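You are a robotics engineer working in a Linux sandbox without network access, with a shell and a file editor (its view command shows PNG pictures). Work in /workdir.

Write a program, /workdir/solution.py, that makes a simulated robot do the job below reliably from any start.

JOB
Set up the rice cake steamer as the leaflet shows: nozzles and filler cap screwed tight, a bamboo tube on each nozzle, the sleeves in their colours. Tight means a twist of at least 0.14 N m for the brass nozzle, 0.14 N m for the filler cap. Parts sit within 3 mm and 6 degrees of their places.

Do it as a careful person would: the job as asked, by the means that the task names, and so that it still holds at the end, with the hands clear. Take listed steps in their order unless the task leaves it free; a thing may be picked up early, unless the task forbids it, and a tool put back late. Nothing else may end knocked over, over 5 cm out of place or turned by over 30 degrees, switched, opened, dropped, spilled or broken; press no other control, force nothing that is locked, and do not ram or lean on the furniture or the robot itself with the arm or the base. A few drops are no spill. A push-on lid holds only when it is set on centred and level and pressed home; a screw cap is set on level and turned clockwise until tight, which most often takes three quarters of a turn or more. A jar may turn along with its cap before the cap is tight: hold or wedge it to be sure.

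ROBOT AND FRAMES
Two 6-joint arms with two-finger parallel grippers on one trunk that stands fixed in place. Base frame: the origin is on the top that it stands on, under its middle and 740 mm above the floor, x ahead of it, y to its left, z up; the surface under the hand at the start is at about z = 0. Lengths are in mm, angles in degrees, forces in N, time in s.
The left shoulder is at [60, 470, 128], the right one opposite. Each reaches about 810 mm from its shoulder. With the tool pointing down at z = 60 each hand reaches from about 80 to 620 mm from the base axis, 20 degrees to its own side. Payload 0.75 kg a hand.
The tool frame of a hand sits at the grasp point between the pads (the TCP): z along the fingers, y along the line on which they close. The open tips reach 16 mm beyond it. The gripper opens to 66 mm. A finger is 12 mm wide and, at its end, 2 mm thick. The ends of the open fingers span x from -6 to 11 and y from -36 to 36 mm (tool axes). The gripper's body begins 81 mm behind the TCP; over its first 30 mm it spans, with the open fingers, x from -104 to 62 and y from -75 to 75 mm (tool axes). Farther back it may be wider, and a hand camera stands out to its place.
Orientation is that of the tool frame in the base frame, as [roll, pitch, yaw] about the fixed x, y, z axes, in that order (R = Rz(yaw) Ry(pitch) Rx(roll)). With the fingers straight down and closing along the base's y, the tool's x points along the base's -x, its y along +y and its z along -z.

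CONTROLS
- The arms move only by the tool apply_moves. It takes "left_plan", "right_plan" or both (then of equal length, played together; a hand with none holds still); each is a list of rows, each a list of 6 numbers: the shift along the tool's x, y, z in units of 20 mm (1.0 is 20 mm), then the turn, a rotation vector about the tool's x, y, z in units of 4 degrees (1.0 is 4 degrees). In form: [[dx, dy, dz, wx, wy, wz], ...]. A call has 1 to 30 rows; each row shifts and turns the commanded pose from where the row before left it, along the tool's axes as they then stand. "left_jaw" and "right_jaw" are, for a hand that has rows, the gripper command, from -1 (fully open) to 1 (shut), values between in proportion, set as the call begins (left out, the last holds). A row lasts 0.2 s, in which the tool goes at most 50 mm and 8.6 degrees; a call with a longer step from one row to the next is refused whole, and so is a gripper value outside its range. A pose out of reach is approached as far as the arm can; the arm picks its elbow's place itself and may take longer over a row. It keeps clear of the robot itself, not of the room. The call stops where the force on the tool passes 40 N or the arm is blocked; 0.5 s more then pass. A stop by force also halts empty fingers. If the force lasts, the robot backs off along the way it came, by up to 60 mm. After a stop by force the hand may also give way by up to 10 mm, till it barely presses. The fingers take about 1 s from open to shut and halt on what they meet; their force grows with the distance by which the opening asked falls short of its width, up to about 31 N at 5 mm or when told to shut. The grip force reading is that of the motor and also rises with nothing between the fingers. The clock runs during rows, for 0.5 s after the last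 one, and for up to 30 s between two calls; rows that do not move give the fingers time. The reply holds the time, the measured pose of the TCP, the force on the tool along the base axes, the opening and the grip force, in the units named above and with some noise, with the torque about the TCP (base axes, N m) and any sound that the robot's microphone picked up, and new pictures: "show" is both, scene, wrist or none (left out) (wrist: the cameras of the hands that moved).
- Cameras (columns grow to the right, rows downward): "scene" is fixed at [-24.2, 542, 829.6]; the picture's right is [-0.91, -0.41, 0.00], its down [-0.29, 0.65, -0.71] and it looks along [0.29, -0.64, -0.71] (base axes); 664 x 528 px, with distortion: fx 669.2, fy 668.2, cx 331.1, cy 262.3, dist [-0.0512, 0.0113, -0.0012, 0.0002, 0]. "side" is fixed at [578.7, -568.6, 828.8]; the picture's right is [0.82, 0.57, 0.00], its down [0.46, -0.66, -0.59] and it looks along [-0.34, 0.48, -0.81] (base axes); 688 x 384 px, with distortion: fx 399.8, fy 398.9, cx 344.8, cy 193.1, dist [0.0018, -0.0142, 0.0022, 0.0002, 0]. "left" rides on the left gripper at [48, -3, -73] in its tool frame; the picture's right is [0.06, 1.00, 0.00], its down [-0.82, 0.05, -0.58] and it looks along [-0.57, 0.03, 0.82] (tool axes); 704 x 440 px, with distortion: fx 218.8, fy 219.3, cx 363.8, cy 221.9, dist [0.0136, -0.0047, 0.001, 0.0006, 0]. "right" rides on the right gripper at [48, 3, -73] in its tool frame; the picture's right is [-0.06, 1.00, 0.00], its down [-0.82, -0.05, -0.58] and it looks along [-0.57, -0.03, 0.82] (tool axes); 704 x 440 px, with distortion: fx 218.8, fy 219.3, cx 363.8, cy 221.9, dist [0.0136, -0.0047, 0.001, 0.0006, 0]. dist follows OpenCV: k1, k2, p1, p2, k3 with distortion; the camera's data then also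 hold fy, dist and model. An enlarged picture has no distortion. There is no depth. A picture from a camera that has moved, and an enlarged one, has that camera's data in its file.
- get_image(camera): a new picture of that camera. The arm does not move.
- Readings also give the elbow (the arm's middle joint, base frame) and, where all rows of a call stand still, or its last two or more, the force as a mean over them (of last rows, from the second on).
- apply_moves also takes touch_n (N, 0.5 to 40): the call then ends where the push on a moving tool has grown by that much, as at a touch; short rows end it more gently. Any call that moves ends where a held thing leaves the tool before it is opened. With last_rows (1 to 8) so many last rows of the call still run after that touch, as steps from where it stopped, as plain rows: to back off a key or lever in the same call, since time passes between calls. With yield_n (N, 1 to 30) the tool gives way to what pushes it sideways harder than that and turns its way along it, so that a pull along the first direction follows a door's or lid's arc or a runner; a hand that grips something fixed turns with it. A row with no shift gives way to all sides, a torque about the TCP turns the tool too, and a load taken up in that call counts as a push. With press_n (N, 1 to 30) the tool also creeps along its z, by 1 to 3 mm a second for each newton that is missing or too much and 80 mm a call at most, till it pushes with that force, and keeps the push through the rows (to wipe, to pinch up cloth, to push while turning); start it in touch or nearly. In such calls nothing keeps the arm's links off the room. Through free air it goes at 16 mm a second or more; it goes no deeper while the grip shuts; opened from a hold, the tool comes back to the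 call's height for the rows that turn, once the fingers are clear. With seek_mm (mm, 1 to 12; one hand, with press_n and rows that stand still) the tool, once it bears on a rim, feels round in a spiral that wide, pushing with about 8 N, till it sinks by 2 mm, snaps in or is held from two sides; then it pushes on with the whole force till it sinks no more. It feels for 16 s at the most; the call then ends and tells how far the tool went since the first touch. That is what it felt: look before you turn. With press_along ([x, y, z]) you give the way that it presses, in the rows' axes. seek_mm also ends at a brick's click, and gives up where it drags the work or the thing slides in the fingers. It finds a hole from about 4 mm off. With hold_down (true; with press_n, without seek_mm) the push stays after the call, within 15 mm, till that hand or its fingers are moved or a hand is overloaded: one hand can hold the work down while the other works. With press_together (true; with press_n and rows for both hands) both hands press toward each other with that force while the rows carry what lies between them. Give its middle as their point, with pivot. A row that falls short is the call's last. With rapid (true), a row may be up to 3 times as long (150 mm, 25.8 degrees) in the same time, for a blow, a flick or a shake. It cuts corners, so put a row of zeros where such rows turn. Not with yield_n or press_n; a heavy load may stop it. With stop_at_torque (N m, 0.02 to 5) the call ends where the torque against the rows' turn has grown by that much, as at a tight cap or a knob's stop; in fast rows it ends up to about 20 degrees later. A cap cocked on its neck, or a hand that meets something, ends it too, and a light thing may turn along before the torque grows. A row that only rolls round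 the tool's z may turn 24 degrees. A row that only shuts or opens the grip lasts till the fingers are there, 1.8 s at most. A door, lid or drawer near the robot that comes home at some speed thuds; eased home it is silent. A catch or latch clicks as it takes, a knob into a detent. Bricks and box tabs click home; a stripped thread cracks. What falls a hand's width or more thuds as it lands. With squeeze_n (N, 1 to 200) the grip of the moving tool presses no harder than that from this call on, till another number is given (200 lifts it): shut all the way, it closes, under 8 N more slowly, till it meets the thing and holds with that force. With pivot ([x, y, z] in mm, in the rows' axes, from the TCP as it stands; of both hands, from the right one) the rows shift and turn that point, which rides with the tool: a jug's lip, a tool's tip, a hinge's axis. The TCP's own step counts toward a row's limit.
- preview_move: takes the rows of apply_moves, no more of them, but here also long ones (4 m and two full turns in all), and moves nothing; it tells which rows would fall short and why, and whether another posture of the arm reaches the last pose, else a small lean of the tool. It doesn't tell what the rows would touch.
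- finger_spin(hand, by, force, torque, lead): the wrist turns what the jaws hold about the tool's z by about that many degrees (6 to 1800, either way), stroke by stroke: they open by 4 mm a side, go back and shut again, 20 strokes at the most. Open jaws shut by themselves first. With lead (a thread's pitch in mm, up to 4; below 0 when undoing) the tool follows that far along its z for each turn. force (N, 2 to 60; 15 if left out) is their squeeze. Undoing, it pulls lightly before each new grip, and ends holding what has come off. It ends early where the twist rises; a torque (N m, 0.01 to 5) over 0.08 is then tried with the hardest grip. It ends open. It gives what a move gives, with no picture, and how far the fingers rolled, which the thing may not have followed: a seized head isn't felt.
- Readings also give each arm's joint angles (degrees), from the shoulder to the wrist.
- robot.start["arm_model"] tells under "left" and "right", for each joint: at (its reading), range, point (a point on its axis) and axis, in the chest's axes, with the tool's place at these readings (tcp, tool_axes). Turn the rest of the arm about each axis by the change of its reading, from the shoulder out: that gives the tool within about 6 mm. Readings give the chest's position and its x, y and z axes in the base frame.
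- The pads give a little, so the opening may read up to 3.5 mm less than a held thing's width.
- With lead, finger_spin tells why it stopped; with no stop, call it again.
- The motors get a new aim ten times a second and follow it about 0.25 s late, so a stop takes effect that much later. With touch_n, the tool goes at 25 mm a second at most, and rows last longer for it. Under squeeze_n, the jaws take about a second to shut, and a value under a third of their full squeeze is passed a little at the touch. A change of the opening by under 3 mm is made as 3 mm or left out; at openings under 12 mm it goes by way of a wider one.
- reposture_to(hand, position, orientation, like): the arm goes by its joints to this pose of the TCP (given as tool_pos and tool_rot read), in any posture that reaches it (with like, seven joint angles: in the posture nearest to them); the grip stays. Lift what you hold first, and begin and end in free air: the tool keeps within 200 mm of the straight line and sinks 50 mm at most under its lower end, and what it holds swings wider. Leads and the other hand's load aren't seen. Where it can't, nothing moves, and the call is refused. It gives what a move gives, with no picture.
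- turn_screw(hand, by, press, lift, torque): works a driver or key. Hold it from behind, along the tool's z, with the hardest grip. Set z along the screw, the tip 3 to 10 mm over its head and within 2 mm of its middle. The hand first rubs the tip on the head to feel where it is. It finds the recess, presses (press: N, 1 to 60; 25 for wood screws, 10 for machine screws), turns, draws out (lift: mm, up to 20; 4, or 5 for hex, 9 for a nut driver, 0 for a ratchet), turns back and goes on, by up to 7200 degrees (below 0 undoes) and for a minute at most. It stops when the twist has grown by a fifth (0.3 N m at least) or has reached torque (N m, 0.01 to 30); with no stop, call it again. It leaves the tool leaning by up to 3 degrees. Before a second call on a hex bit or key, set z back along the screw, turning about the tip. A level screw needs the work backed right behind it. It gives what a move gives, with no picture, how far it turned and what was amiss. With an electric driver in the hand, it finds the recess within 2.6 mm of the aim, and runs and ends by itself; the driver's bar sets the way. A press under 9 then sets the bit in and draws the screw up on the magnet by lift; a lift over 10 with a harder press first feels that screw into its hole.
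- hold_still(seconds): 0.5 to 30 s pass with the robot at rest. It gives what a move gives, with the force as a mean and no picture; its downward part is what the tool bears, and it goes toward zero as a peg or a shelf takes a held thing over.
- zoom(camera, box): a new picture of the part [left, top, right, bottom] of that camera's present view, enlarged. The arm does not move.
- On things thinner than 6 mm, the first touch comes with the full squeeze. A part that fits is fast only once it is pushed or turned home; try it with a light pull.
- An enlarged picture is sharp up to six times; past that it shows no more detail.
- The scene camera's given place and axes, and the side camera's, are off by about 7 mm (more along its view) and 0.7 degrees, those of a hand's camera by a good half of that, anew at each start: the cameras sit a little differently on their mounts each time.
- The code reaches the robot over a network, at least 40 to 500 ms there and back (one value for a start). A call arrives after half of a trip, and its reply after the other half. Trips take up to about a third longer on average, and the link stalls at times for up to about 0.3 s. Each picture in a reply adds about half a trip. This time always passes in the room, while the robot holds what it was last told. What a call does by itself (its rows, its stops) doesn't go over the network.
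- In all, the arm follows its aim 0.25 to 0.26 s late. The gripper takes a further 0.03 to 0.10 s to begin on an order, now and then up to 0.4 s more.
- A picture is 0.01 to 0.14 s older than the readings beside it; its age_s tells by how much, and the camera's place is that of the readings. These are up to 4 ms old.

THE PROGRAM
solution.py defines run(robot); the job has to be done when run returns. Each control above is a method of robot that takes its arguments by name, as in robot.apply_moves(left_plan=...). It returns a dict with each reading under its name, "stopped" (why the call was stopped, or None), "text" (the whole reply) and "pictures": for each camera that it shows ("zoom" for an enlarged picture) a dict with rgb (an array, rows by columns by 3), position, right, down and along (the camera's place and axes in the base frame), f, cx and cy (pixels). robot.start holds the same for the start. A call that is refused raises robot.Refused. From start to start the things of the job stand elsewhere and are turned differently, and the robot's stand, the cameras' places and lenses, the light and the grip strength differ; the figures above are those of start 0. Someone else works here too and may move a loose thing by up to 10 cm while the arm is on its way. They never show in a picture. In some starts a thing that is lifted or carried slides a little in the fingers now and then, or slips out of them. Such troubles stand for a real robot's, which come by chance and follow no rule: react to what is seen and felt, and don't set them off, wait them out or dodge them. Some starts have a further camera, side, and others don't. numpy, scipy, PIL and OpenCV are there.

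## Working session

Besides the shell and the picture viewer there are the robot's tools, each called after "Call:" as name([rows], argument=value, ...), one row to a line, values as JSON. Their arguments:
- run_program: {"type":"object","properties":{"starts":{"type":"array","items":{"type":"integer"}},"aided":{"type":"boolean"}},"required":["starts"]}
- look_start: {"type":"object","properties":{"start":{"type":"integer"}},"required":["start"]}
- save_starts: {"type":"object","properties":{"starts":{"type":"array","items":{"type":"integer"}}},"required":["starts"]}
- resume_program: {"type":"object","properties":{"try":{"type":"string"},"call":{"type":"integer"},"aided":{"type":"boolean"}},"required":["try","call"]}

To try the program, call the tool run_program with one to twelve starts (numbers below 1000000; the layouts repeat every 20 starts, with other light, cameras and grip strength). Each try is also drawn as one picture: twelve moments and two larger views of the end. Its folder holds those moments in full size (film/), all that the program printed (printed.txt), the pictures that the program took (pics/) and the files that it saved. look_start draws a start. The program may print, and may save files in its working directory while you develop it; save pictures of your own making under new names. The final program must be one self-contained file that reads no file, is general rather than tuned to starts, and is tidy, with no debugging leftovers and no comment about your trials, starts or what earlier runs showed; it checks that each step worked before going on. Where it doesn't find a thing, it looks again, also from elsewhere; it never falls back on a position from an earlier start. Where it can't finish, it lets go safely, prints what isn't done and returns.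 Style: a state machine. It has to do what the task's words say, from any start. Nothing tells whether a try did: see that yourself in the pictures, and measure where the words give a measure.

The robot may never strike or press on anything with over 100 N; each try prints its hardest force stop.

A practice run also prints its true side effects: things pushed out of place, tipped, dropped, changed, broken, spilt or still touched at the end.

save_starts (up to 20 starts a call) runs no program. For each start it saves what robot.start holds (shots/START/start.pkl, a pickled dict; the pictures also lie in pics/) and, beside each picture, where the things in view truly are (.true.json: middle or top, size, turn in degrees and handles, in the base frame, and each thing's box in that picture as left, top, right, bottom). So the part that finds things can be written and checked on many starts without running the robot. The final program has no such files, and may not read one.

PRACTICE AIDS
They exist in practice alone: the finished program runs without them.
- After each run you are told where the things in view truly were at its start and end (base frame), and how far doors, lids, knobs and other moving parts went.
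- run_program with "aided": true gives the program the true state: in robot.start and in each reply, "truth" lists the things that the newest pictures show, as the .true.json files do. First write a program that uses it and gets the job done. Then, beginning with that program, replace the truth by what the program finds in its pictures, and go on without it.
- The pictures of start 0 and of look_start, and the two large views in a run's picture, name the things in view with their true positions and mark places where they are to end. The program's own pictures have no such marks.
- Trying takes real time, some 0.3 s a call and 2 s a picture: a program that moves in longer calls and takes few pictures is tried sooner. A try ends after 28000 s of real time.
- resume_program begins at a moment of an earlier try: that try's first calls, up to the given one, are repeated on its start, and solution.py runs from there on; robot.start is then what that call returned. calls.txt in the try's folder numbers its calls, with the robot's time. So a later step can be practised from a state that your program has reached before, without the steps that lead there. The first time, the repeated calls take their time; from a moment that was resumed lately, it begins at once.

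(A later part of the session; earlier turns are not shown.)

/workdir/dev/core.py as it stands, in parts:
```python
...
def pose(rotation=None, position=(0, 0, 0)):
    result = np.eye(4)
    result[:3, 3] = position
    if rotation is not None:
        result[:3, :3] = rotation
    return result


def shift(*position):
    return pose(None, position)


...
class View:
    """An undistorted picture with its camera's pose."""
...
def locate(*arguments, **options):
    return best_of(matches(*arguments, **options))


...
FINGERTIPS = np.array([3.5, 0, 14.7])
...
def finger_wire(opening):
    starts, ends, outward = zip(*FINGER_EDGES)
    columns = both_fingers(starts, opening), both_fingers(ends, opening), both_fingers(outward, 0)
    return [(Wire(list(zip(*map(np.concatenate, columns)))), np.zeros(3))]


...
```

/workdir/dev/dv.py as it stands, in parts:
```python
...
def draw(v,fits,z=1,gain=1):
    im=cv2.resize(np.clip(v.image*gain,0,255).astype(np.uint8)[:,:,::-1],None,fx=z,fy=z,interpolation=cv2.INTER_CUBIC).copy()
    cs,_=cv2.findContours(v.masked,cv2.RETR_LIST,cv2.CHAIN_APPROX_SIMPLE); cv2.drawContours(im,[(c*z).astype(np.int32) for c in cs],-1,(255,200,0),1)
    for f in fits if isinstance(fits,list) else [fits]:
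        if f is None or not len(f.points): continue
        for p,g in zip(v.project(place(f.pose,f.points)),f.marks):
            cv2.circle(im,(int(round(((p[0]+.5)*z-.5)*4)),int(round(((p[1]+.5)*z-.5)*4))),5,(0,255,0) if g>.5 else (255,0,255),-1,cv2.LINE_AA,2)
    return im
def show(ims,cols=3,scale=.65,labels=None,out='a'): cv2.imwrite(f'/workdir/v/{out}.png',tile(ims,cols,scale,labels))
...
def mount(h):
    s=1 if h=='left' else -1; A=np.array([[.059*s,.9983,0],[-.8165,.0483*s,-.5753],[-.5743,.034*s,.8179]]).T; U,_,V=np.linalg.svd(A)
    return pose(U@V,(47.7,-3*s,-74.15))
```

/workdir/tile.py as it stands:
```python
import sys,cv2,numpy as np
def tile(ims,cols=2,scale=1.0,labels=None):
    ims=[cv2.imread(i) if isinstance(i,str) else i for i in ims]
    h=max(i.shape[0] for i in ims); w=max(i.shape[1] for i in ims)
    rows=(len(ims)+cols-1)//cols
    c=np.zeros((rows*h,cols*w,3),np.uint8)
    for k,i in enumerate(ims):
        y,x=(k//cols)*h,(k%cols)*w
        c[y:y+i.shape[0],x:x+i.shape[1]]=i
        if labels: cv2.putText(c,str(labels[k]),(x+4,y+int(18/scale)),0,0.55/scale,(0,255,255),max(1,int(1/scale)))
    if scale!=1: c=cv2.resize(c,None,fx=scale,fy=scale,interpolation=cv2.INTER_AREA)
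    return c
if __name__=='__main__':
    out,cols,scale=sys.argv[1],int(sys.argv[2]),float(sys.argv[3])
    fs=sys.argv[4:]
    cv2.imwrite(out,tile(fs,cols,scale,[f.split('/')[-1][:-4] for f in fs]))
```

View /workdir/runs/031_start1019/film.png

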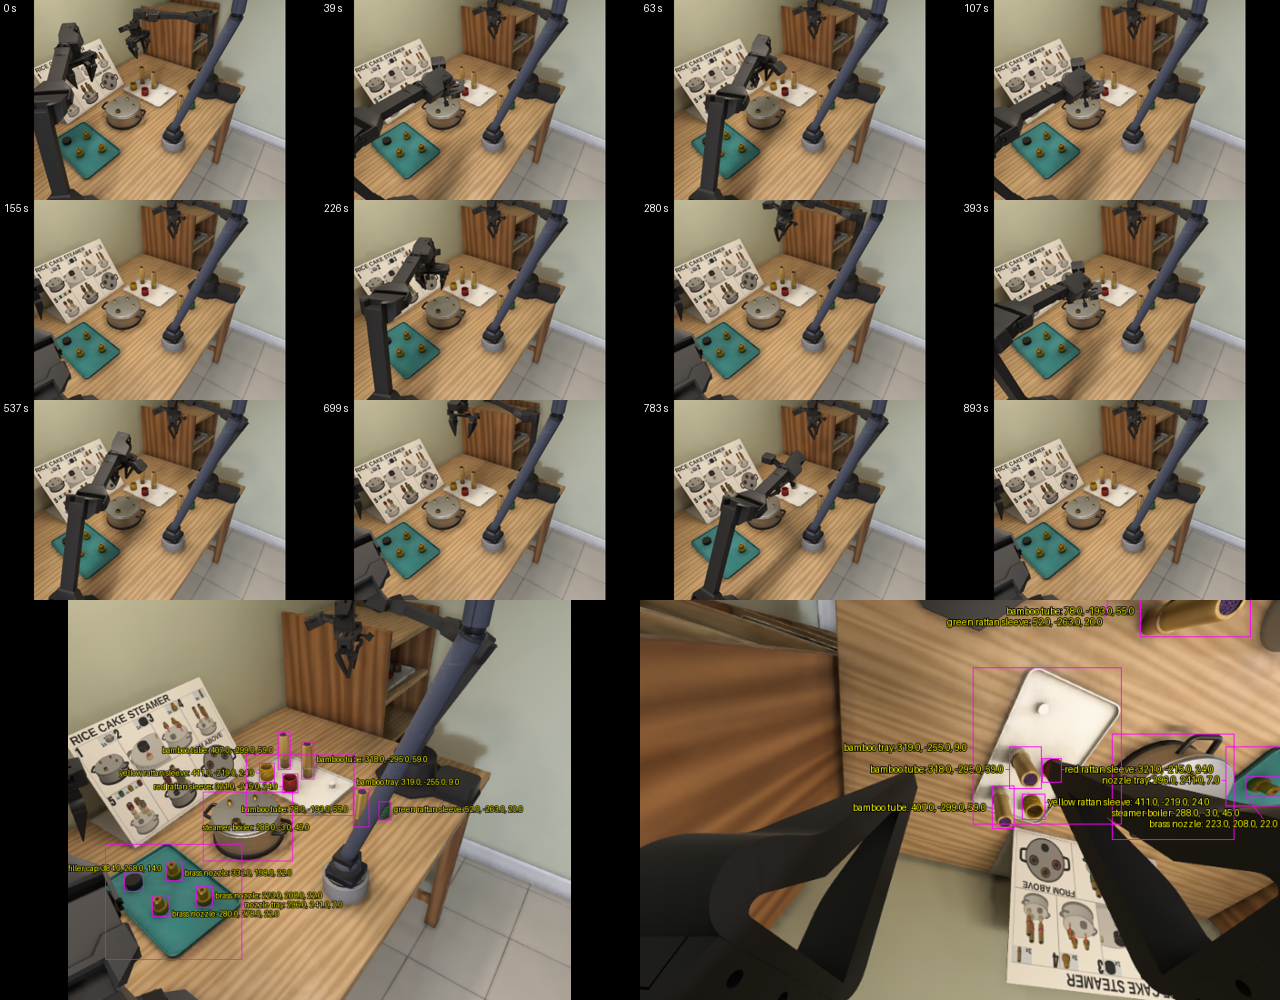

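```bash
cd /workdir; P=runs/031_start1019/pics; python3 tile.py v/f1019.png 3 0.6 $P/013_zoom.png $P/014_zoom.png $P/017_zoom.png $P/021_zoom.png $P/025_zoom.png $P/029_zoom.png; cat $P/013_zoom.json; cat $P/000_left.json; cat src/40_arm.py
```

```text
{"position": [247.9, 167.3, 302.4], "right": [0.9727, 0.231, -0.0204], "down": [0.1512, -0.5652, 0.811], "along": [0.1758, -0.7919, -0.5847], "f": 347.4, "cx": 351.6, "cy": 272.6, "age_s": 0.074}{"position": [277.3, 135.1, 358.4], "right": [-0.0547, 0.9984, 0.0138], "down": [0.8239, 0.0373, 0.5654], "along": [0.5641, 0.0423, -0.8247], "f": 218.8, "cx": 363.8, "cy": 221.9, "fy": 219.3, "dist": [0.0136, -0.0047, 0.001, 0.0006, 0], "model": "radial", "age_s": 0.083}# ---------------------------------------------------------------- the arms

FULL_OPENING = 66.0
JOINT_STIFFNESS = np.array([200, 190, 260, 100, 170, 55]) * 1e3     # N mm for each radian
# A joint's friction, and the torque that holds it up besides: in N mm, and how they grow with each mm of reach.
JOINT_FRICTION = np.array([(380, 600, 1450, 110, 290, 40), (0, 3.65, 0, 0, 0, 0)])
JOINT_LOAD = np.array([(0, -300, -100, 0, 0, 0), (0, -0.55, 0, 0, 0, 0)])


class Link:
    """Makes the calls to the robot and keeps its newest readings."""

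    def __init__(self, robot):
        self.robot, self.readings = robot, robot.start

    def call(self, control, **arguments):
        try:
            reply = getattr(self.robot, control)(**arguments)
        except self.robot.Refused as refusal:
            raise Setback(f"{control} was refused: {refusal}") from None
        if "left_tool_pos" in reply:
            self.readings = reply
        return reply


class Arm:
    """One arm. Joint angles are as the motors read them; poses are true ones, by the calibrated errors."""

    def __init__(self, link, name):
        self.link, self.name = link, name
        self.side = 1 if name == "left" else -1
        self.shoulder = np.array([60.0, 470.0 * self.side, 128.0])
        right, along = unit(np.array([(0.059 * self.side, 0.9983, 0), (-0.5743, 0.034 * self.side, 0.8179)]))
        down = unit(np.cross(along, right))
        self.mount = pose(np.array([np.cross(down, along), down, along]).T, (47.7, -3.0 * self.side, -74.15))
        self.rest = joints_for(self.shoulder, pose(pointing(-self.side * 20 * DEG), (250, self.side * 400, 320)))
        self.lens = link.robot.start["pictures"][name]
        self.errors = np.zeros(15)      # joint offsets, twist of the camera on its mount, shift of the base
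        self.held = None

    def reading(self, name):
        return self.link.readings[f"{self.name}_{name}"]

    @property
    def opening(self):
        return self.reading("opening")

    @property
    def joints(self):
        roll, pitch, yaw = np.radians(self.reading("tool_rot"))
        tool = pose(about_z(yaw) @ about_y(pitch) @ turn([roll, 0, 0]), self.reading("tool_pos"))
        return joints_for(self.shoulder, tool)

    @property
    def tool(self):
        return self.chain(self.joints)[0]

    @property
    def aim(self):
        """Where the motors are told to go, going by the torques that they bring up."""
        joints, force = self.joints, np.array(self.reading("force"))
        tool, points, axes = chain(self.shoulder, joints)
        torques = np.r_[np.cross(axes, points[3] - points)[:3] @ force, axes[3:] @ self.reading("ft_torque") * 1e3]
        torques += np.cross(axes, tool[:3, 3] - points[3]) @ UP * max(0, force[2] - 7)
        return joints - torques / JOINT_STIFFNESS

    def lead(self, joints, way=0.0, force=0.0):
        """How far the aim has to be ahead of the joints to move them that way and to press down with the force."""
        tool, points, axes = chain(self.shoulder, joints)
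        reach = np.array([1, np.hypot(*((points[3] + tool[:3, 3]) / 2 - self.shoulder)[:2])])
        torques = reach @ JOINT_LOAD + reach @ JOINT_FRICTION * np.clip(way / (0.1 * DEG), -1, 1)
        return (torques - force * np.cross(axes, place(tool, PINCH) - points) @ UP) / JOINT_STIFFNESS

    @property
    def eye(self):
        """The camera's pose in the tool frame."""
        return nudge(self.errors[6:12], self.mount[:3, 3]) @ self.mount

    def chain(self, joints):
        return chain(self.shoulder + self.errors[12:], joints + self.errors[:6])

    def solve(self, tool):
        """Joint angles that put the tool at this pose, or None."""
        joints = joints_for(self.shoulder + self.errors[12:], tool) - self.errors[:6]
        return joints if (joints > JOINT_LOW).all() and (joints < JOINT_HIGH).all() else None

    def spheres(self, joints, opening):
        """Spheres that fill the hand, what it holds and the forearm."""
        tool, points, _ = self.chain(joints)
        centres = [*both_fingers(FINGER_SPHERES[:, :3], opening), PALM_SPHERES[:, :3]]
        radii = [FINGER_SPHERES[:, 3], FINGER_SPHERES[:, 3], PALM_SPHERES[:, 3]]
        forearm = np.c_[np.linspace(points[3], points[2], 6)[1:], np.full(5, 42.0)]
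        return np.r_[np.c_[place(tool, np.concatenate(centres)), np.concatenate(radii)], forearm]

    def picture(self, target=None, radius=0.0):
        """A picture from the hand's camera, enlarged to show this radius around the target."""
        width, height = self.lens["rgb"].shape[1::-1]
        if target is None:
            return self.view_of(self.link.call("get_image", camera=self.name)["pictures"][self.name])
        local = place(inverse(self.tool @ self.eye), target)
        depth = max(local[2], 20.0)
        rows = np.clip(self.lens["f"] * radius * np.linalg.norm(local) / depth ** 2, height / 12, height / 2)
        half = np.array([rows * width / height, rows])
        middle = np.array([self.lens["cx"], self.lens["cy"]]) + self.lens["f"] * local[:2] / depth
        middle = np.clip(middle, half, [width, height] - half)
        box = [int(round(edge)) for edge in np.r_[middle - half, middle + half]]
        return self.view_of(self.link.call("zoom", camera=self.name, box=box)["pictures"]["zoom"])

    def view_of(self, picture):
        view = View(picture)
        view.joints = joints_for(self.shoulder, view.pose @ inverse(self.mount))
        view.tool = self.chain(view.joints)[0]
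        view.pose = view.tool @ self.eye
        for finger in both_fingers(FINGER_HULL, self.opening):
            view.mask(place(view.tool, finger), 2 + view.f / 100)
        return view

    def rows_through(self, aims, pace):
        """The steps, as twists in tool axes, that take the motors' aim through these joint angles."""
        aims = [self.aim, *aims]
        rows, before = [], chain(self.shoulder, aims[0])[0]
        for start, end in zip(aims, aims[1:]):
            samples = [chain(self.shoulder, joints)[0] for joints in np.linspace(start, end, 7)]
            steps = np.array([twist_of(inverse(a) @ b) for a, b in zip(samples, samples[1:])]) * 6
            longest = max(np.linalg.norm(steps[:, 3:], axis=1).max() / 44,
                          np.linalg.norm(steps[:, :3], axis=1).max() / (8 * DEG))
            for joints in np.linspace(start, end, int(longest / pace) + 2)[1:]:
                after = chain(self.shoulder, joints)[0]
                rows.append(twist_of(inverse(before) @ after))
                before = after
        return rows

    def play(self, aims, pace=1.0, opening=None):
        """Takes the aim through these joint angles, and gives the arm time to come to rest."""
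        rows = self.rows_through(aims, pace) + [np.zeros(6)] * (2 if pace > 0.5 else 1)
        for first in range(0, len(rows), 30):
            self.send(rows[first:first + 30], opening)

    def send(self, twists, opening=None, **options):
        """One call with a row for each twist. Tells whether it ended at the torque asked for."""
        options[f"{self.name}_plan"] = [[*map(float, twist[3:] / 20), *map(float, twist[:3] / (4 * DEG))]
                                        for twist in twists]
        if opening is not None:
            options[f"{self.name}_jaw"] = float(np.clip(1 - 2 * opening / FULL_OPENING, -1, 1))
        stopped = self.link.call("apply_moves", **options)["stopped"]
        if stopped and not ("stop_at_torque" in options and "torque" in stopped):
            raise (Blocked if "force" in stopped else Setback)(f"the {self.name} arm {stopped.split(';')[0]}")
        return bool(stopped)

    def set_jaws(self, opening):
        self.send([np.zeros(6)], opening)

    def reach(self, tool):
        joints = self.solve(tool)
        if joints is None:
            raise Setback(f"out of the {self.name} arm's reach")
        return joints

    def above(self, tool, rise):
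        """Joint angles that put the tool this much higher, and nearer to the shoulder if it can't reach there."""
        back = unit((self.shoulder - tool[:3, 3]) * [1, 1, 0])
        for way in range(0, 120, 8):
            joints = self.solve(shift(*UP * rise + back * way) @ tool)
            if joints is not None and joints[2] > 33 * DEG:
                return joints
        raise Setback(f"out of the {self.name} arm's reach")

    def glide(self, goal, pace=0.15, force=0.0):
        """Moves in a straight line, with the aim ahead by the joints' play, and presses down there with this force."""
        start, joints = self.tool, self.joints
        twist = twist_of(goal @ inverse(start), start[:3, 3])
        count = int(np.linalg.norm(twist[3:]) / 20) + 1
        path = [joints] + [self.reach(nudge(twist * (i + 1) / count, start[:3, 3]) @ start) for i in range(count)]
        aims = [end + self.lead(end, end - before, force) for before, end in zip(path, path[1:])]
        take_up = [] if force else [joints + self.lead(joints, path[1] - joints)]
        self.play(take_up + aims, pace)

    def miss(self, goal, point):
        """How far a point that rides with the tool is from where the goal would put it."""
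        return place(self.tool, point) - place(goal, point)

    def settle(self, goal, point, tolerance, tries=6):
        """Comes down on the goal until that point lies within the tolerance of it, seen from above."""
        for _ in range(tries):
            self.glide(goal)
            miss = self.miss(goal, point)
            if np.hypot(*miss[:2]) < tolerance and abs(miss[2]) < 1.5:
                break

    def ease(self, force):
        """Only presses down with this force, and twists as before."""
        self.play([np.r_[(self.joints + self.lead(self.joints, force=force))[:5], self.aim[5]]], 0.5)

    def roll(self, angle, step, **options):
        """Turns about the tool's axis, following the thread if it holds something."""
        count = int(abs(angle) / step) + 1
        sink = THREAD_PITCH * angle / (2 * np.pi) if self.held else 0.0
        return self.send([np.array([0, 0, angle, 0, 0, sink]) / count] * count + [np.zeros(6)], **options)

    def twist(self):
        """The torque with which the wrist turns clockwise, in N m."""
        return -np.dot(self.reading("ft_torque"), chain(self.shoulder, self.joints)[0][:3, 2])

    def let_go(self, opening):
        """Stops pushing, but not twisting, and opens."""
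        self.ease(0.0)
        self.set_jaws(opening)


class Calibration:
    """Estimates an arm's errors and the boiler's place from sightings of the boiler and of the fingertips."""

    SPREAD = np.r_[np.array([1, 1, 1, 2.5, 3, 3]) * DEG, np.full(3, 0.4 * DEG), np.full(3, 5.0), np.full(3, 1.5)]
    FLOOR = np.diag(np.r_[np.full(3, 0.08 * DEG), np.full(3, 0.3)] ** 2)

    def __init__(self, arms, boiler):
        self.arms = arms
        self.place = np.r_[heading(boiler), boiler[:2, 3]]
        self.sightings = []     # (arm, joints, boiler's pose in the camera, covariance)
        self.fingertips = {}    # for each arm, their middle in the camera's frame
        self.covariance = np.diag(np.r_[self.SPREAD, self.SPREAD, 0.2, 20, 20] ** 2)

    @property
    def boiler(self):
        return pose(about_z(self.place[0]), (*self.place[1:], 0))

    def slopes(self, arm, joints):
        """How the boiler's seen twist, less its own, changes with each unknown."""
        tool, points, axes = arm.chain(joints)
        axes = np.r_[axes, tool[:3, :3].T]
        points = np.r_[points, [place(tool, arm.mount[:3, 3])] * 3]
        slopes, first = np.zeros((6, 33)), 15 * self.arms.index(arm)
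        slopes[:, first:first + 9] = np.c_[axes, np.cross(axes, place(self.boiler, BOILER_PIVOT) - points)].T
        slopes[3:, first + 9:first + 15] = np.c_[tool[:3, :3], np.eye(3)]
        slopes[2:5, 30:] = -np.eye(3)
        return slopes

    def mismatch(self, arm, joints, local):
        seen = arm.chain(joints)[0] @ arm.eye @ local
        return twist_of(seen @ inverse(self.boiler), place(self.boiler, BOILER_PIVOT))

    def doubt(self, arm, joints):
        """Covariance of where the boiler will appear from this posture."""
        slopes = self.slopes(arm, joints)
        return slopes @ self.covariance @ slopes.T + self.FLOOR

    def add_sighting(self, arm, view, fit):
        """Takes a fit of the boiler in, unless it contradicts the others."""
        axes = np.kron(np.eye(2), fit.pose[:3, :3])
        noise = axes @ np.linalg.inv(fit.information + 1e-6 * np.eye(6)) @ axes.T + self.FLOOR
        local = inverse(view.pose) @ fit.pose
        error = self.mismatch(arm, view.joints, local)
        if error @ np.linalg.solve(noise + self.doubt(arm, view.joints), error) > 50:
            return False
        self.sightings.append((arm, view.joints, local, noise))
        self.update()
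        return True

    def update(self):
        prior = np.r_[self.SPREAD, self.SPREAD, 1.0, 300, 300] ** -2.0
        for _ in range(4):
            normal, pull = np.diag(prior), prior * np.r_[self.arms[0].errors, self.arms[1].errors, np.zeros(3)]
            terms = [(self.slopes(arm, joints), self.mismatch(arm, joints, local), noise)
                     for arm, joints, local, noise in self.sightings]
            for arm, middle in self.fingertips.items():
                slopes, first = np.zeros((3, 33)), 15 * self.arms.index(arm)
                slopes[:, first + 6:first + 12] = np.c_[np.cross(np.eye(3), arm.eye[:3, :3] @ middle).T, np.eye(3)]
                terms.append((slopes, place(arm.eye, middle) - FINGERTIPS, 0.3 ** 2 * np.eye(3)))
            for slopes, error, noise in terms:
                weighted = slopes.T @ np.linalg.inv(noise)
                normal += weighted @ slopes
                pull += weighted @ error
            self.covariance = np.linalg.inv(normal)
            step = self.covariance @ pull
            for arm, part in zip(self.arms, (step[:15], step[15:30])):
                arm.errors = arm.errors - part
            self.place = self.place - step[30:]
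```

View /workdir/v/f1019.png

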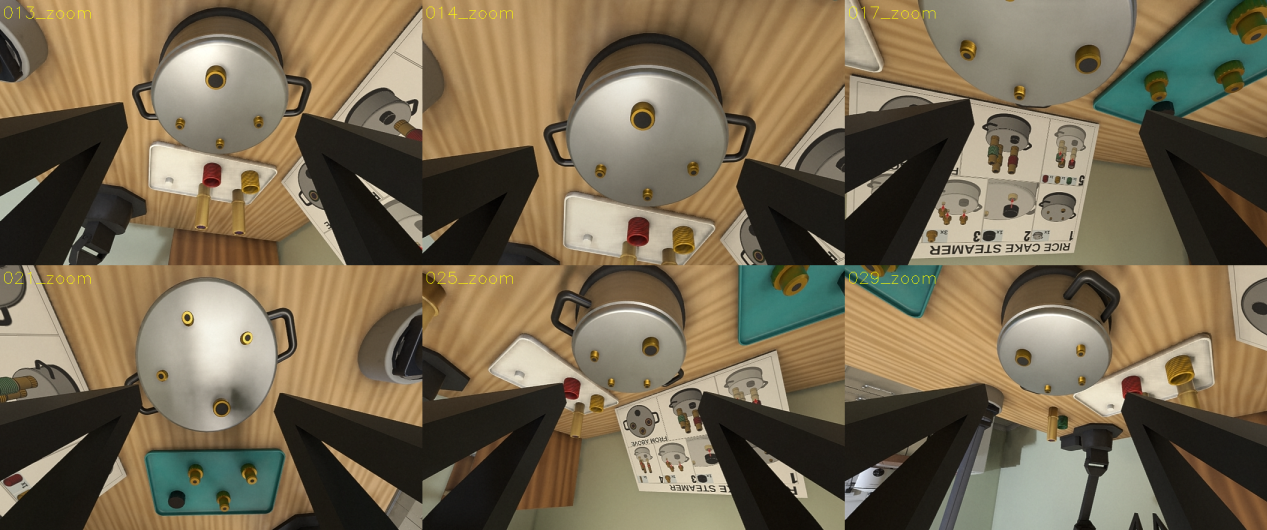

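```bash
cd /workdir; cat src/20_fit.py; grep -n "FINGER\|def finger_wire\|def both_fingers" -A0 src/*.py | head -30; sed -n '/def both_fingers/,$p' src/10_geometry.py src/30_shapes.py | head -40
```

```text
# ---------------------------------------------------------------- pictures and outline fitting

# Kinds of edge: the colour direction in which the inner side differs from the outer one.
ANY, BRASS, BORE, DARK, RICE = range(5)
EDGE_COLOURS = unit(np.array([(0, 0, 0), (.45, .15, -.88), (-.8, -.6, 0), (-1, -1, -1), (-.7, -.7, 0)], np.float32))


class View:
    """An undistorted picture with its camera's pose."""

    def __init__(self, picture):
        self.f, self.middle = picture["f"], np.array([picture["cx"], picture["cy"]])
        rgb = picture["rgb"]
        if picture.get("dist") is not None:
            ideal = np.array([[self.f, 0, picture["cx"]], [0, self.f, picture["cy"]], [0, 0, 1]])
            real = ideal.copy()
            real[1, 1] = picture["fy"]
            rgb = cv2.undistort(rgb, real, np.array(picture["dist"]), None, ideal)
        self.image = rgb.astype(np.float32)
        self.size = np.array(rgb.shape[1::-1])
        u, _, v = np.linalg.svd(np.array([picture["right"], picture["down"], picture["along"]]).T)
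        self.pose = pose(u @ v, picture["position"])
        self.masked = np.zeros(rgb.shape[:2], np.uint8)
        self.joints = None
        self.maps = {}

    def pixels(self, local):
        return self.middle + self.f * local[..., :2] / np.maximum(local[..., 2:], 1.0)

    def project(self, points):
        return self.pixels(place(inverse(self.pose), points))

    def shows(self, pixels):
        inside = ((pixels > 3) & (pixels < self.size - 4)).all(-1)
        column, row = np.moveaxis(np.clip(pixels, 0, self.size - 1).astype(int), -1, 0)
        return inside & (self.masked[row, column] == 0)

    def colours(self, pixels):
        grid = pixels.astype(np.float32).reshape(len(pixels), -1, 2)
        found = cv2.remap(self.image, grid, None, cv2.INTER_LINEAR, borderMode=cv2.BORDER_REPLICATE)
        return found.reshape(pixels.shape[:-1] + (3,))

    def mask(self, points, margin):
        """Leaves the hull of these points out of all fits."""
        hull = cv2.convexHull(np.clip(self.project(points), -2e4, 2e4).astype(np.int32))
        cv2.fillConvexPoly(self.masked, hull, 1)
        cv2.polylines(self.masked, [hull], True, 1, int(2 * margin) + 1)


class Solid:
    """Body of revolution. Its profile of (r, z[, kind of a visible crease]) runs over the top, outward and down."""

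    def __init__(self, profile, kind=ANY, hollow=0.0):
        self.rz = np.array([point[:2] for point in profile], float)
        self.creases = [point[2] if len(point) > 2 else None for point in profile]
        self.kind, self.hollow = kind, hollow
        steps = np.diff(self.rz, axis=0)
        self.lengths, self.along = np.linalg.norm(steps, axis=1), unit(steps)
        self.normals = self.along[:, ::-1] * [-1, 1]
        self.radius, self.low, self.high = self.rz[:, 0].max(), self.rz[:, 1].min(), self.rz[:, 1].max()
        wall = [i for i in range(self.rz[:, 1].argmax(), len(steps)) if steps[i, 1] < 0]
        self.wall = np.array([self.rz[i + j] + [0, 2e-3 * j - 1e-3] for i in wall for j in (0, 1)])[::-1]

    def contains(self, points, margin):
        r, z = np.hypot(points[..., 0], points[..., 1]), points[..., 2]
        within = r < np.interp(z, self.wall[:, 1], self.wall[:, 0]) + margin
        if self.hollow:
            within &= r > self.hollow - margin
        return within & (z > self.low - margin) & (z < self.high + margin)

    def hides(self, points, eye, margin):
        """Which of the points it screens from the eye (all in its own frame)."""
        rays = unit(eye - points)
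        a, b = (rays[:, :2] ** 2).sum(1) + 1e-9, (points[:, :2] * rays[:, :2]).sum(1)
        root = b * b - a * ((points[:, :2] ** 2).sum(1) - (self.radius + max(margin, 0)) ** 2)
        half = np.sqrt(np.maximum(root, 0))
        ends = np.array([self.low - margin, self.high + margin])
        levels = (ends - points[:, 2:]) / np.where(abs(rays[:, 2:]) < 1e-6, 1e-6, rays[:, 2:])
        near = np.maximum(np.maximum((-b - half) / a, levels.min(1)), 1.0)
        far = np.minimum(np.minimum((half - b) / a, levels.max(1)), np.linalg.norm(eye - points, axis=1))
        crossed = (root > 0) & (far > near)
        spans = near[crossed, None] + (far - near)[crossed, None] * np.linspace(0.02, 0.98, 20)
        crossed[crossed] = self.contains(points[crossed, None] + spans[..., None] * rays[crossed, None], margin).any(1)
        return crossed

    def edges(self, eye, step):
        """Points, tangents, outward directions and kinds of the edges that face the eye."""
        found = []
        away, bearing = max(np.hypot(*eye[:2]), 1e-6), np.arctan2(eye[1], eye[0])
        for i in range(1, len(self.rz) - 1):
            r, z = self.rz[i]
            count = int(np.clip(2 * np.pi * r / step, 14, 110))
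            out = circle(count, bearing + np.pi / count)
            before, after = (n[0] * (out @ eye - r) + n[1] * (eye[2] - z) > 0 for n in self.normals[i - 1:i + 1])
            rim = (before != after) & (self.along[i] @ self.normals[i - 1] < -1e-6)
            cases = [(rim, self.normals[i - 1] + self.normals[i], self.kind)]
            if self.creases[i] is not None:
                cases.append((before & after, self.along[i - 1] + self.along[i], self.creases[i]))
            for chosen, outward, kind in cases:
                u = out[chosen]
                found.append((u * r + UP * z, u[:, [1, 0, 2]] * [-1, 1, 0], u * outward[0] + UP * outward[1],
                              np.full(len(u), kind)))
        for (r, z), (nr, nz), along, length in zip(self.rz, self.normals, self.along, self.lengths):
            grazing = (nr * r + nz * (z - eye[2])) / (max(nr, 0.5) * away)
            if nr < 0.5 or length < 0.6 * step or abs(grazing) > 0.97:
                continue
            count = int(max(1, length / step * away / np.hypot(away, eye[2] - z)))
            rz = [r, z] + np.outer((np.arange(count) + 0.5) / count * length, along)
            for side in (1, -1):
                u = circle(1, bearing + side * np.arccos(grazing)).repeat(count, 0)
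                found.append((u * rz[:, :1] + UP * rz[:, 1:], u * along[0] + UP * along[1], u * nr + UP * nz,
                              np.full(count, self.kind)))
        return [np.concatenate(column) for column in zip(*found)]


class Wire:
    """Straight dark edges, each given by its two ends and its outward direction."""

    def __init__(self, lines):
        share = np.linspace(0.1, 0.9, 9)[:, None]
        start, end, outward = (np.array(column, float)[:, None] for column in zip(*lines))
        arrays = np.broadcast_arrays(start + (end - start) * share, unit(end - start), outward)
        self.samples = [array.reshape(-1, 3) for array in arrays] + [np.full(len(lines) * len(share), DARK)]

    def edges(self, eye, step):
        return self.samples

    def hides(self, points, eye, margin):
        return np.zeros(len(points), bool)


def circle(count, phase=0.0):
    angles = phase + np.arange(count) * 2 * np.pi / count
    return np.stack([np.cos(angles), np.sin(angles), np.zeros(count)], 1)


@dataclass
class Fit:
    """A body's pose as a picture shows it; marks rate the edge samples from 0 to 1."""
    pose: np.ndarray
    marks: np.ndarray
    points: np.ndarray
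    information: np.ndarray = None

    @property
    def score(self):
        return self.marks.sum() / max(len(self.marks), 20)


def outline(view, body, frame, others=(), spacing=5.0):
    """Visible edge samples of a body, a list of (shape, offset). Others, of (shape, pose), may hide some."""
    local = inverse(view.pose) @ frame
    eye = inverse(local)[:3, 3]
    found = []
    for shape, offset in body:
        points, *rest = shape.edges(eye - offset, spacing * np.linalg.norm(eye - offset) / view.f)
        found.append((points + offset, *rest))
    points, tangents, outward, kinds = (np.concatenate(column) for column in zip(*found))
    seen = view.shows(view.pixels(place(local, points))) & (place(local, points)[:, 2] > 15)
    for shape, offset in body:
        seen[seen] = ~shape.hides(points[seen] - offset, eye - offset, -0.4)
    for shape, other in others:
        into = inverse(other) @ frame
        seen[seen] = ~shape.hides(place(into, points[seen]), place(into, eye), 1.0)
    points = points[seen]
    pixels, ahead, beside = (view.pixels(place(local, points + 0.01 * way))
                             for way in (0, tangents[seen], outward[seen]))
    normals = unit(ahead - pixels)[:, ::-1] * [1, -1]
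    normals *= np.where((normals * (beside - pixels)).sum(1) < 0, -1, 1)[:, None]
    return points, pixels, normals, kinds[seen]


def edge_strength(contrast, brightness):
    return np.tanh(contrast / (4 + 0.14 * brightness))


def nearest_edges(view, pixels, normals, kinds, reach):
    """Offset along each normal of the likeliest edge within reach, and its strength."""
    step, width = (0.5, 1.0) if reach <= 5 else (1.0, 1.5)
    offsets = np.arange(-reach - step, reach + 1.5 * step, step)
    across = (normals[:, ::-1] * [-1, 1])[:, None]
    inner, outer = (sum(view.colours(pixels[:, None] + normals[:, None] * (offsets[:, None] + side) + k * across)
                        for k in (-1.5, 0, 1.5)) / 3 for side in (-width, width))
    contrast = np.where((kinds == ANY)[:, None], np.linalg.norm(inner - outer, axis=2),
                        np.maximum(((inner - outer) * EDGE_COLOURS[kinds][:, None]).sum(2), 0))
    strength = edge_strength(contrast, (inner + outer).mean(2) / 2)
    peaks = (contrast[:, 1:-1] >= contrast[:, :-2]) & (contrast[:, 1:-1] > contrast[:, 2:])
    merit = (strength + 0.15 * contrast / (contrast.max(1, keepdims=True) + 1e-6))[:, 1:-1]
    merit = merit * peaks * np.exp(-0.5 * (offsets[1:-1] / reach) ** 2)
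    rows, best = np.arange(len(pixels)), merit.argmax(1) + 1
    a, b, c = (contrast[rows, best + k] for k in (-1, 0, 1))
    fraction = np.clip(0.5 * (a - c) / np.minimum(a - 2 * b + c, -1e-6), -1, 1)
    return offsets[best] + step * fraction, np.where(merit.max(1) > 0, strength[rows, best], 0)


def refine(view, body, guess, sigma, others=(), pivot=(0, 0, 0), reaches=(8, 5, 3, 2, 2)):
    """Fits a body's outline. Sigma: how far it may turn about the pivot and shift, along its own axes."""
    frame, stiffness = guess, np.diag(1 / np.asarray(sigma, float) ** 2)
    grain = max(1.0, 0.28 * view.f / np.linalg.norm(place(guess, pivot) - view.pose[:3, 3]))
    for reach in np.multiply(reaches, grain):
        points, pixels, normals, kinds = outline(view, body, frame, others)
        if len(points) < 10:
            return Fit(frame, np.zeros(len(points)), points)
        offsets, strengths = nearest_edges(view, pixels, normals, kinds, reach)
        targets, scale = pixels + normals * offsets[:, None], max(0.5, reach / 4)
        for _ in range(4):
            local = inverse(view.pose) @ frame
            seen = place(local, points)
            errors = ((view.pixels(seen) - targets) * normals).sum(1)
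            slopes = np.c_[normals, -(normals * seen[:, :2]).sum(1) / seen[:, 2]] * (view.f / seen[:, 2:])
            slopes = slopes @ local[:3, :3]
            jacobian = np.c_[np.cross(points - pivot, slopes), slopes]
            weights = (strengths / (1 + (errors / scale) ** 2) / (2 * scale)) ** 2
            information = jacobian.T @ (jacobian * weights[:, None])
            pull = jacobian.T @ (weights * errors) + stiffness @ twist_of(inverse(guess) @ frame, pivot)
            frame = frame @ nudge(-np.linalg.solve(information + stiffness, pull), pivot)
    return Fit(frame, strengths / (1 + (errors / (1.2 * grain)) ** 4), points, information)


def edge_map(view, kind, sector):
    """Where the picture has edges of a kind whose normal lies in a 30 degree sector, at a third of its size."""
    if not view.maps:
        smooth = cv2.GaussianBlur(view.image, (0, 0), 1.2)
        view.maps["slopes"] = [cv2.Sobel(smooth, -1, *order, scale=0.28) for order in ((1, 0), (0, 1))]
        view.maps["brightness"] = smooth.mean(2)
    if (kind, sector) not in view.maps:
        dx, dy = view.maps["slopes"]
        c, s = float(np.cos(sector * 30 * DEG)), float(np.sin(sector * 30 * DEG))
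        across, along = -(dx * c + dy * s), dx * s - dy * c
        if kind == ANY:
            contrast = np.sqrt((across * across).sum(2)) - 1.5 * np.sqrt((along * along).sum(2))
        else:
            contrast = across @ EDGE_COLOURS[kind] - 1.5 * abs(along @ EDGE_COLOURS[kind])
        strength = edge_strength(np.maximum(contrast, 0), view.maps["brightness"]).astype(np.float32) ** 2
        strength = cv2.GaussianBlur(cv2.dilate(strength, np.ones((3, 3))), (0, 0), 1.5)
        view.maps[kind, sector] = np.where(view.masked, 0.15, strength)[::3, ::3].astype(np.float32)
    return view.maps[kind, sector]


def peaks_of(votes, count, window=5):
    """The highest local maxima of a map, as (value, column, row)."""
    tops = np.where(votes == cv2.dilate(votes, np.ones((window, window))), votes, -np.inf)
    best = np.argsort(-tops, axis=None)[:count]
    return [(tops.flat[i], i % votes.shape[1], i // votes.shape[1]) for i in best if np.isfinite(tops.flat[i])]


def slides(view, body, frame, others, reach, axes, count):
    """The poses, up to reach from the frame along two axes, where a body's outline matches best, after their votes."""
    points, _, normals, kinds = outline(view, body, frame, others, spacing=7.0)
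    if len(points) < 12:
        return []
    local = place(inverse(view.pose) @ frame, points)
    ticks = np.linspace(-reach, reach, 2 * int(reach * view.f / local[:, 2].mean() / 3) + 3)
    shifts = ticks[None, :, None] * axes[0] + ticks[:, None, None] * axes[1]
    cells = (view.pixels(local + (shifts @ view.pose[:3, :3])[:, :, None]) / 3).astype(np.float32)
    sectors = np.round(np.arctan2(normals[:, 1], normals[:, 0]) / (30 * DEG)).astype(int)
    sectors %= np.where(kinds == ANY, 6, 12)
    votes = np.zeros(cells.shape[:2], np.float32)
    for kind, sector in set(zip(kinds, sectors)):
        chosen = cells[:, :, (kinds == kind) & (sectors == sector)]
        votes += cv2.remap(edge_map(view, kind, sector), chosen.reshape(len(ticks), -1, 2), None, cv2.INTER_LINEAR,
                           borderValue=0.15).reshape(chosen.shape[:3]).sum(2)
    return [(vote / max(len(points), 20), shift(*shifts[row, column]) @ frame)
            for vote, column, row in peaks_of(votes, count)]


def matches(view, body, guesses, sigma, reach, others=(), pivot=(0, 0, 0), level=True, count=3):
    """Fits within reach (mm) of the guesses, best first: at the same height if level, else at the same distance."""
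    candidates, starts = [], []
    for guess in guesses:
        sightline = unit(place(guess, pivot) - view.pose[:3, 3])
        sideways = unit(np.cross(sightline, view.pose[:3, 1]))
        axes = np.eye(3) if level else (sideways, np.cross(sightline, sideways))
        candidates += slides(view, body, guess, others, reach, axes, count)
    for _, frame in sorted(candidates, key=lambda candidate: -candidate[0]):
        if len(starts) < count and all((abs(frame - other) * [60, 60, 60, 1]).max() > 3 for other in starts):
            starts.append(frame)
    fits = [refine(view, body, frame, sigma, others, pivot, (12, 8, 5, 3, 2, 2)) for frame in starts]
    return sorted(fits, key=lambda fit: -fit.score)


def best_of(fits):
    return max(fits, key=lambda fit: fit.score, default=Fit(np.eye(4), np.zeros(0), np.zeros((0, 3))))


def locate(*arguments, **options):
    return best_of(matches(*arguments, **options))


def colour_of(view, shape, frame, others=()):
    """The middling colour of what shows of a solid."""
    inside = np.concatenate([circle(12) * (r - 2) + UP * z for z in np.linspace(2, shape.high - 2, 6)
                             for r in [np.interp(z, shape.wall[:, 1], shape.wall[:, 0])]])
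    points = place(frame, inside)
    seen = view.shows(view.project(points))
    for other, at in others:
        seen &= ~other.hides(place(inverse(at), points), place(inverse(at), view.pose[:3, 3]), 1.0)
    return np.median(view.colours(view.project(points[seen])), axis=0) if seen.any() else np.ones(3)
src/30_shapes.py:47:FINGERTIPS = np.array([3.5, 0, 14.7])
src/30_shapes.py:48:FINGER_HULL = np.array([(8.8, 0, 14.7), (-1.7, 0, 14.7), (19, 4.5, -33), (19, 23, -33), (28, 5, -45), (28, 26, -47),
--
src/30_shapes.py:50:FINGER_EDGES = [((8.8, 0, 14.7), (-1.7, 0, 14.7), (0, -1, 0)), ((8.8, 0, 14.7), (11.4, 6, 1.7), (1, 0, 0.3)),
--
src/30_shapes.py:53:FINGER_SPHERES = np.array([(3.5, 1, 10, 5), (-3, 4, 0, 5), (6, 4, 0, 5), (-8, 8, -12, 7), (8, 8, -12, 7),
--
src/30_shapes.py:70:def both_fingers(points, opening):
--
src/30_shapes.py:75:def finger_wire(opening):
src/30_shapes.py:76:    starts, ends, outward = zip(*FINGER_EDGES)
--
src/40_arm.py:90:        centres = [*both_fingers(FINGER_SPHERES[:, :3], opening), PALM_SPHERES[:, :3]]
src/40_arm.py:91:        radii = [FINGER_SPHERES[:, 3], FINGER_SPHERES[:, 3], PALM_SPHERES[:, 3]]
--
src/40_arm.py:114:        for finger in both_fingers(FINGER_HULL, self.opening):
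--
src/40_arm.py:268:                terms.append((slopes, place(arm.eye, middle) - FINGERTIPS, 0.3 ** 2 * np.eye(3)))
--
src/60_eyes.py:134:        view = arm.picture(place(arm.tool, FINGERTIPS), 62)
--
src/60_eyes.py:138:                     pivot=FINGERTIPS, level=False, count=8)
--
src/60_eyes.py:140:            calibration.fingertips[arm] = place(inverse(arm.mount) @ fit.pose, FINGERTIPS)
def both_fingers(points, opening):
    """Points of one finger, for the left and the right one."""
    return [(np.asarray(points, float) + [0, opening / 2, 0]) * [1, side, 1] for side in (1, -1)]


def finger_wire(opening):
    starts, ends, outward = zip(*FINGER_EDGES)
    columns = both_fingers(starts, opening), both_fingers(ends, opening), both_fingers(outward, 0)
    return [(Wire(list(zip(*map(np.concatenate, columns)))), np.zeros(3))]
```

```bash
cd /workdir; sed -n 1,200p src/30_shapes.py | grep -n -i "finger" -A8 | head -60; sed -n 1,60p dev/dv.py; head -c 600 runs/031_start1019/calls.txt
```

```text
47:FINGERTIPS = np.array([3.5, 0, 14.7])
48:FINGER_HULL = np.array([(8.8, 0, 14.7), (-1.7, 0, 14.7), (19, 4.5, -33), (19, 23, -33), (28, 5, -45), (28, 26, -47),
49-                        (-27, 5, -47), (-27, 26, -47), (-22, 23, -33), (26, 5, -66), (26, 26, -66), (-20, 5, -66)])
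50:FINGER_EDGES = [((8.8, 0, 14.7), (-1.7, 0, 14.7), (0, -1, 0)), ((8.8, 0, 14.7), (11.4, 6, 1.7), (1, 0, 0.3)),
51-                ((-1.7, 0, 14.7), (-7.8, 1.8, -0.3), (0, -1, 0))]
52:# Spheres (x, y, z, radius) that fill a finger and the rest of the hand.
53:FINGER_SPHERES = np.array([(3.5, 1, 10, 5), (-3, 4, 0, 5), (6, 4, 0, 5), (-8, 8, -12, 7), (8, 8, -12, 7),
54-                           (-13, 12, -25, 9), (10, 12, -25, 9), (-16, 15, -43, 12), (16, 15, -45, 12),
55-                           (-9, 16, -62, 14), (9, 16, -62, 14)])
56-PALM_SPHERES = np.array([(x, y, -86, 17) for x in (-10, 10) for y in (-62, -37, -12, 12, 37, 62)]
57-                        + [(52, 0, -81, 12), (32, 0, -87, 10), (-90, 8, -115, 27), (-90, -8, -115, 27),
58-                           (-55, 0, -125, 18), (-8, 0, -122, 36), (0, 0, -165, 38), (0, 0, -200, 42)])
59-
60-
61-def resting(kind, spots, slope):
--
70:def both_fingers(points, opening):
71:    """Points of one finger, for the left and the right one."""
72-    return [(np.asarray(points, float) + [0, opening / 2, 0]) * [1, side, 1] for side in (1, -1)]
73-
74-
75:def finger_wire(opening):
76:    starts, ends, outward = zip(*FINGER_EDGES)
77:    columns = both_fingers(starts, opening), both_fingers(ends, opening), both_fingers(outward, 0)
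78-    return [(Wire(list(zip(*map(np.concatenate, columns)))), np.zeros(3))]
import sys,pickle,time; sys.path.insert(0,'/workdir/dev'); sys.path.insert(0,'/workdir')
from core import *
import core
from tile import tile
np.set_printoptions(precision=2,suppress=True,linewidth=200)
def rpy(a): a=np.radians(a); return about_z(a[2])@about_y(a[1])@turn([a[0],0,0])
def draw(v,fits,z=1,gain=1):
    im=cv2.resize(np.clip(v.image*gain,0,255).astype(np.uint8)[:,:,::-1],None,fx=z,fy=z,interpolation=cv2.INTER_CUBIC).copy()
    cs,_=cv2.findContours(v.masked,cv2.RETR_LIST,cv2.CHAIN_APPROX_SIMPLE); cv2.drawContours(im,[(c*z).astype(np.int32) for c in cs],-1,(255,200,0),1)
    for f in fits if isinstance(fits,list) else [fits]:
        if f is None or not len(f.points): continue
        for p,g in zip(v.project(place(f.pose,f.points)),f.marks):
            cv2.circle(im,(int(round(((p[0]+.5)*z-.5)*4)),int(round(((p[1]+.5)*z-.5)*4))),5,(0,255,0) if g>.5 else (255,0,255),-1,cv2.LINE_AA,2)
    return im
def show(ims,cols=3,scale=.65,labels=None,out='a'): cv2.imwrite(f'/workdir/v/{out}.png',tile(ims,cols,scale,labels))
def oldviews(run,tag):
    st,calls=pickle.load(open(f'/workdir/runs/{run}/log.pkl','rb')); out=[]
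    for name,k,r,last,tg in calls:
        if name=='zoom' and tg==tag:
            v=View(r['pictures']['zoom']); v.hand=k['camera']; v.read=last; v.truth=r.get('truth'); out.append(v)
    return st,out
def mount(h):
    s=1 if h=='left' else -1; A=np.array([[.059*s,.9983,0],[-.8165,.0483*s,-.5753],[-.5743,.034*s,.8179]]).T; U,_,V=np.linalg.svd(A)
    return pose(U@V,(47.7,-3*s,-74.15))
1 2.8 s apply_moves
2 5.0 s apply_moves
3 5.4 s get_image
4 7.1 s zoom
5 10.4 s apply_moves
6 10.8 s get_image
7 11.7 s zoom
8 16.1 s apply_moves
9 19.3 s apply_moves
10 19.7 s zoom
11 20.7 s zoom
12 26.1 s apply_moves
13 26.6 s zoom
14 27.5 s zoom
15 32.0 s apply_moves
16 32.5 s zoom
17 33.4 s zoom
18 39.1 s apply_moves
19 39.5 s zoom
20 40.4 s zoom
21 46.4 s apply_moves
22 46.9 s zoom
23 47.7 s zoom
24 50.0 s apply_moves
25 50.5 s zoom
26 51.5 s zoom
27 55.5 s apply_moves
28 56.0 s zoom
29 57.0 s zoom
30 59.6 s apply_moves
31 60.0 s zoom
32 60.9 s zoom
33 63.4 s apply_moves
34 64.0 s zoom
35
```

```bash
cd /workdir; cat > dev/tips.py <<'EOF'
import sys, json, glob, os
from dv import *
def load(path):
    d = json.load(open(path[:-4]+'.json')); d['rgb'] = cv2.imread(path)[:,:,::-1].copy(); return d
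def tipviews(run, limit=200):
    """zooms aimed at fingertips: recognised by their f, cx, cy"""
    out=[]
    for p in sorted(glob.glob(f'/workdir/runs/{run}/pics/*_zoom.json'))[:limit]:
        d=json.load(open(p))
        if abs(d['f']-349)<8 and abs(d['cx']-352)<40 and abs(d['cy']-273)<12: out.append((p[:-5]+'.png',d))
    return out
def tipfit(path, hand, opening=66.0):
    v = View(load(path)); m = mount(hand); v.pose = m
    guesses = [shift(*m[:3, 2] * depth) for depth in (-10, -5, 0, 5, 10)]
    fit = locate(v, finger_wire(opening), guesses, [0.003] * 3 + [5] * 3, 13, pivot=FINGERTIPS, level=False, count=8)
    return v, fit
if __name__=='__main__':
    ims=[];lab=[]
    for p,d in tipviews('031_start1019')[:12]:
        v,f=tipfit(p,'left')
        print(os.path.basename(p), d['f'],d['cx'],d['cy'],'%.2f'%f.score, f.pose[:3,3], f.marks.reshape(-1,9).mean(1) if len(f.marks)==54 else len(f.marks))
        im=draw(v,f,2); ims.append(im[200:560,300:1150]); lab.append('%.2f'%f.score)
    show(ims[:6],2,.75,lab[:6])
EOF
cd dev; python3 tips.py
```

```text
013_zoom.png 347.4 351.6 272.6 0.49 [6.15 7.47 1.83] [1.   1.   0.15 0.4  0.15 0.22]
017_zoom.png 341.9 352.4 265.7 0.56 [ 3.18 -7.75  3.86] [0.11 0.99 0.09 1.   0.14 1.  ]
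062_zoom.png 342.7 351.6 264.9 0.55 [ 2.16 -8.6   6.01] [0.14 0.99 0.13 1.   0.03 1.  ]
186_zoom.png 342.7 351.6 264.9 0.55 [ 6.26  5.57 -2.13] [1.   0.46 1.   0.23 0.31 0.28]
225_zoom.png 342.7 351.6 266.5 0.53 [2.35 9.34 5.65] [1.   0.2  0.95 0.12 0.73 0.17]
262_zoom.png 342.7 351.6 266.5 0.51 [ 7.34  5.89 -1.52] [1.   1.   0.13 0.48 0.14 0.3 ]
300_zoom.png 342.7 351.6 266.5 0.55 [  2.73 -10.94  11.69] [0.47 0.34 0.38 1.   1.   0.13]
338_zoom.png 342.7 351.6 266.5 0.60 [ 5.95 -5.48 -1.69] [0.11 0.87 0.18 1.   0.44 1.  ]
375_zoom.png 342.7 351.6 264.9 0.55 [ 2.89 -7.96  4.38] [0.09 0.99 0.11 1.   0.1  1.  ]
```

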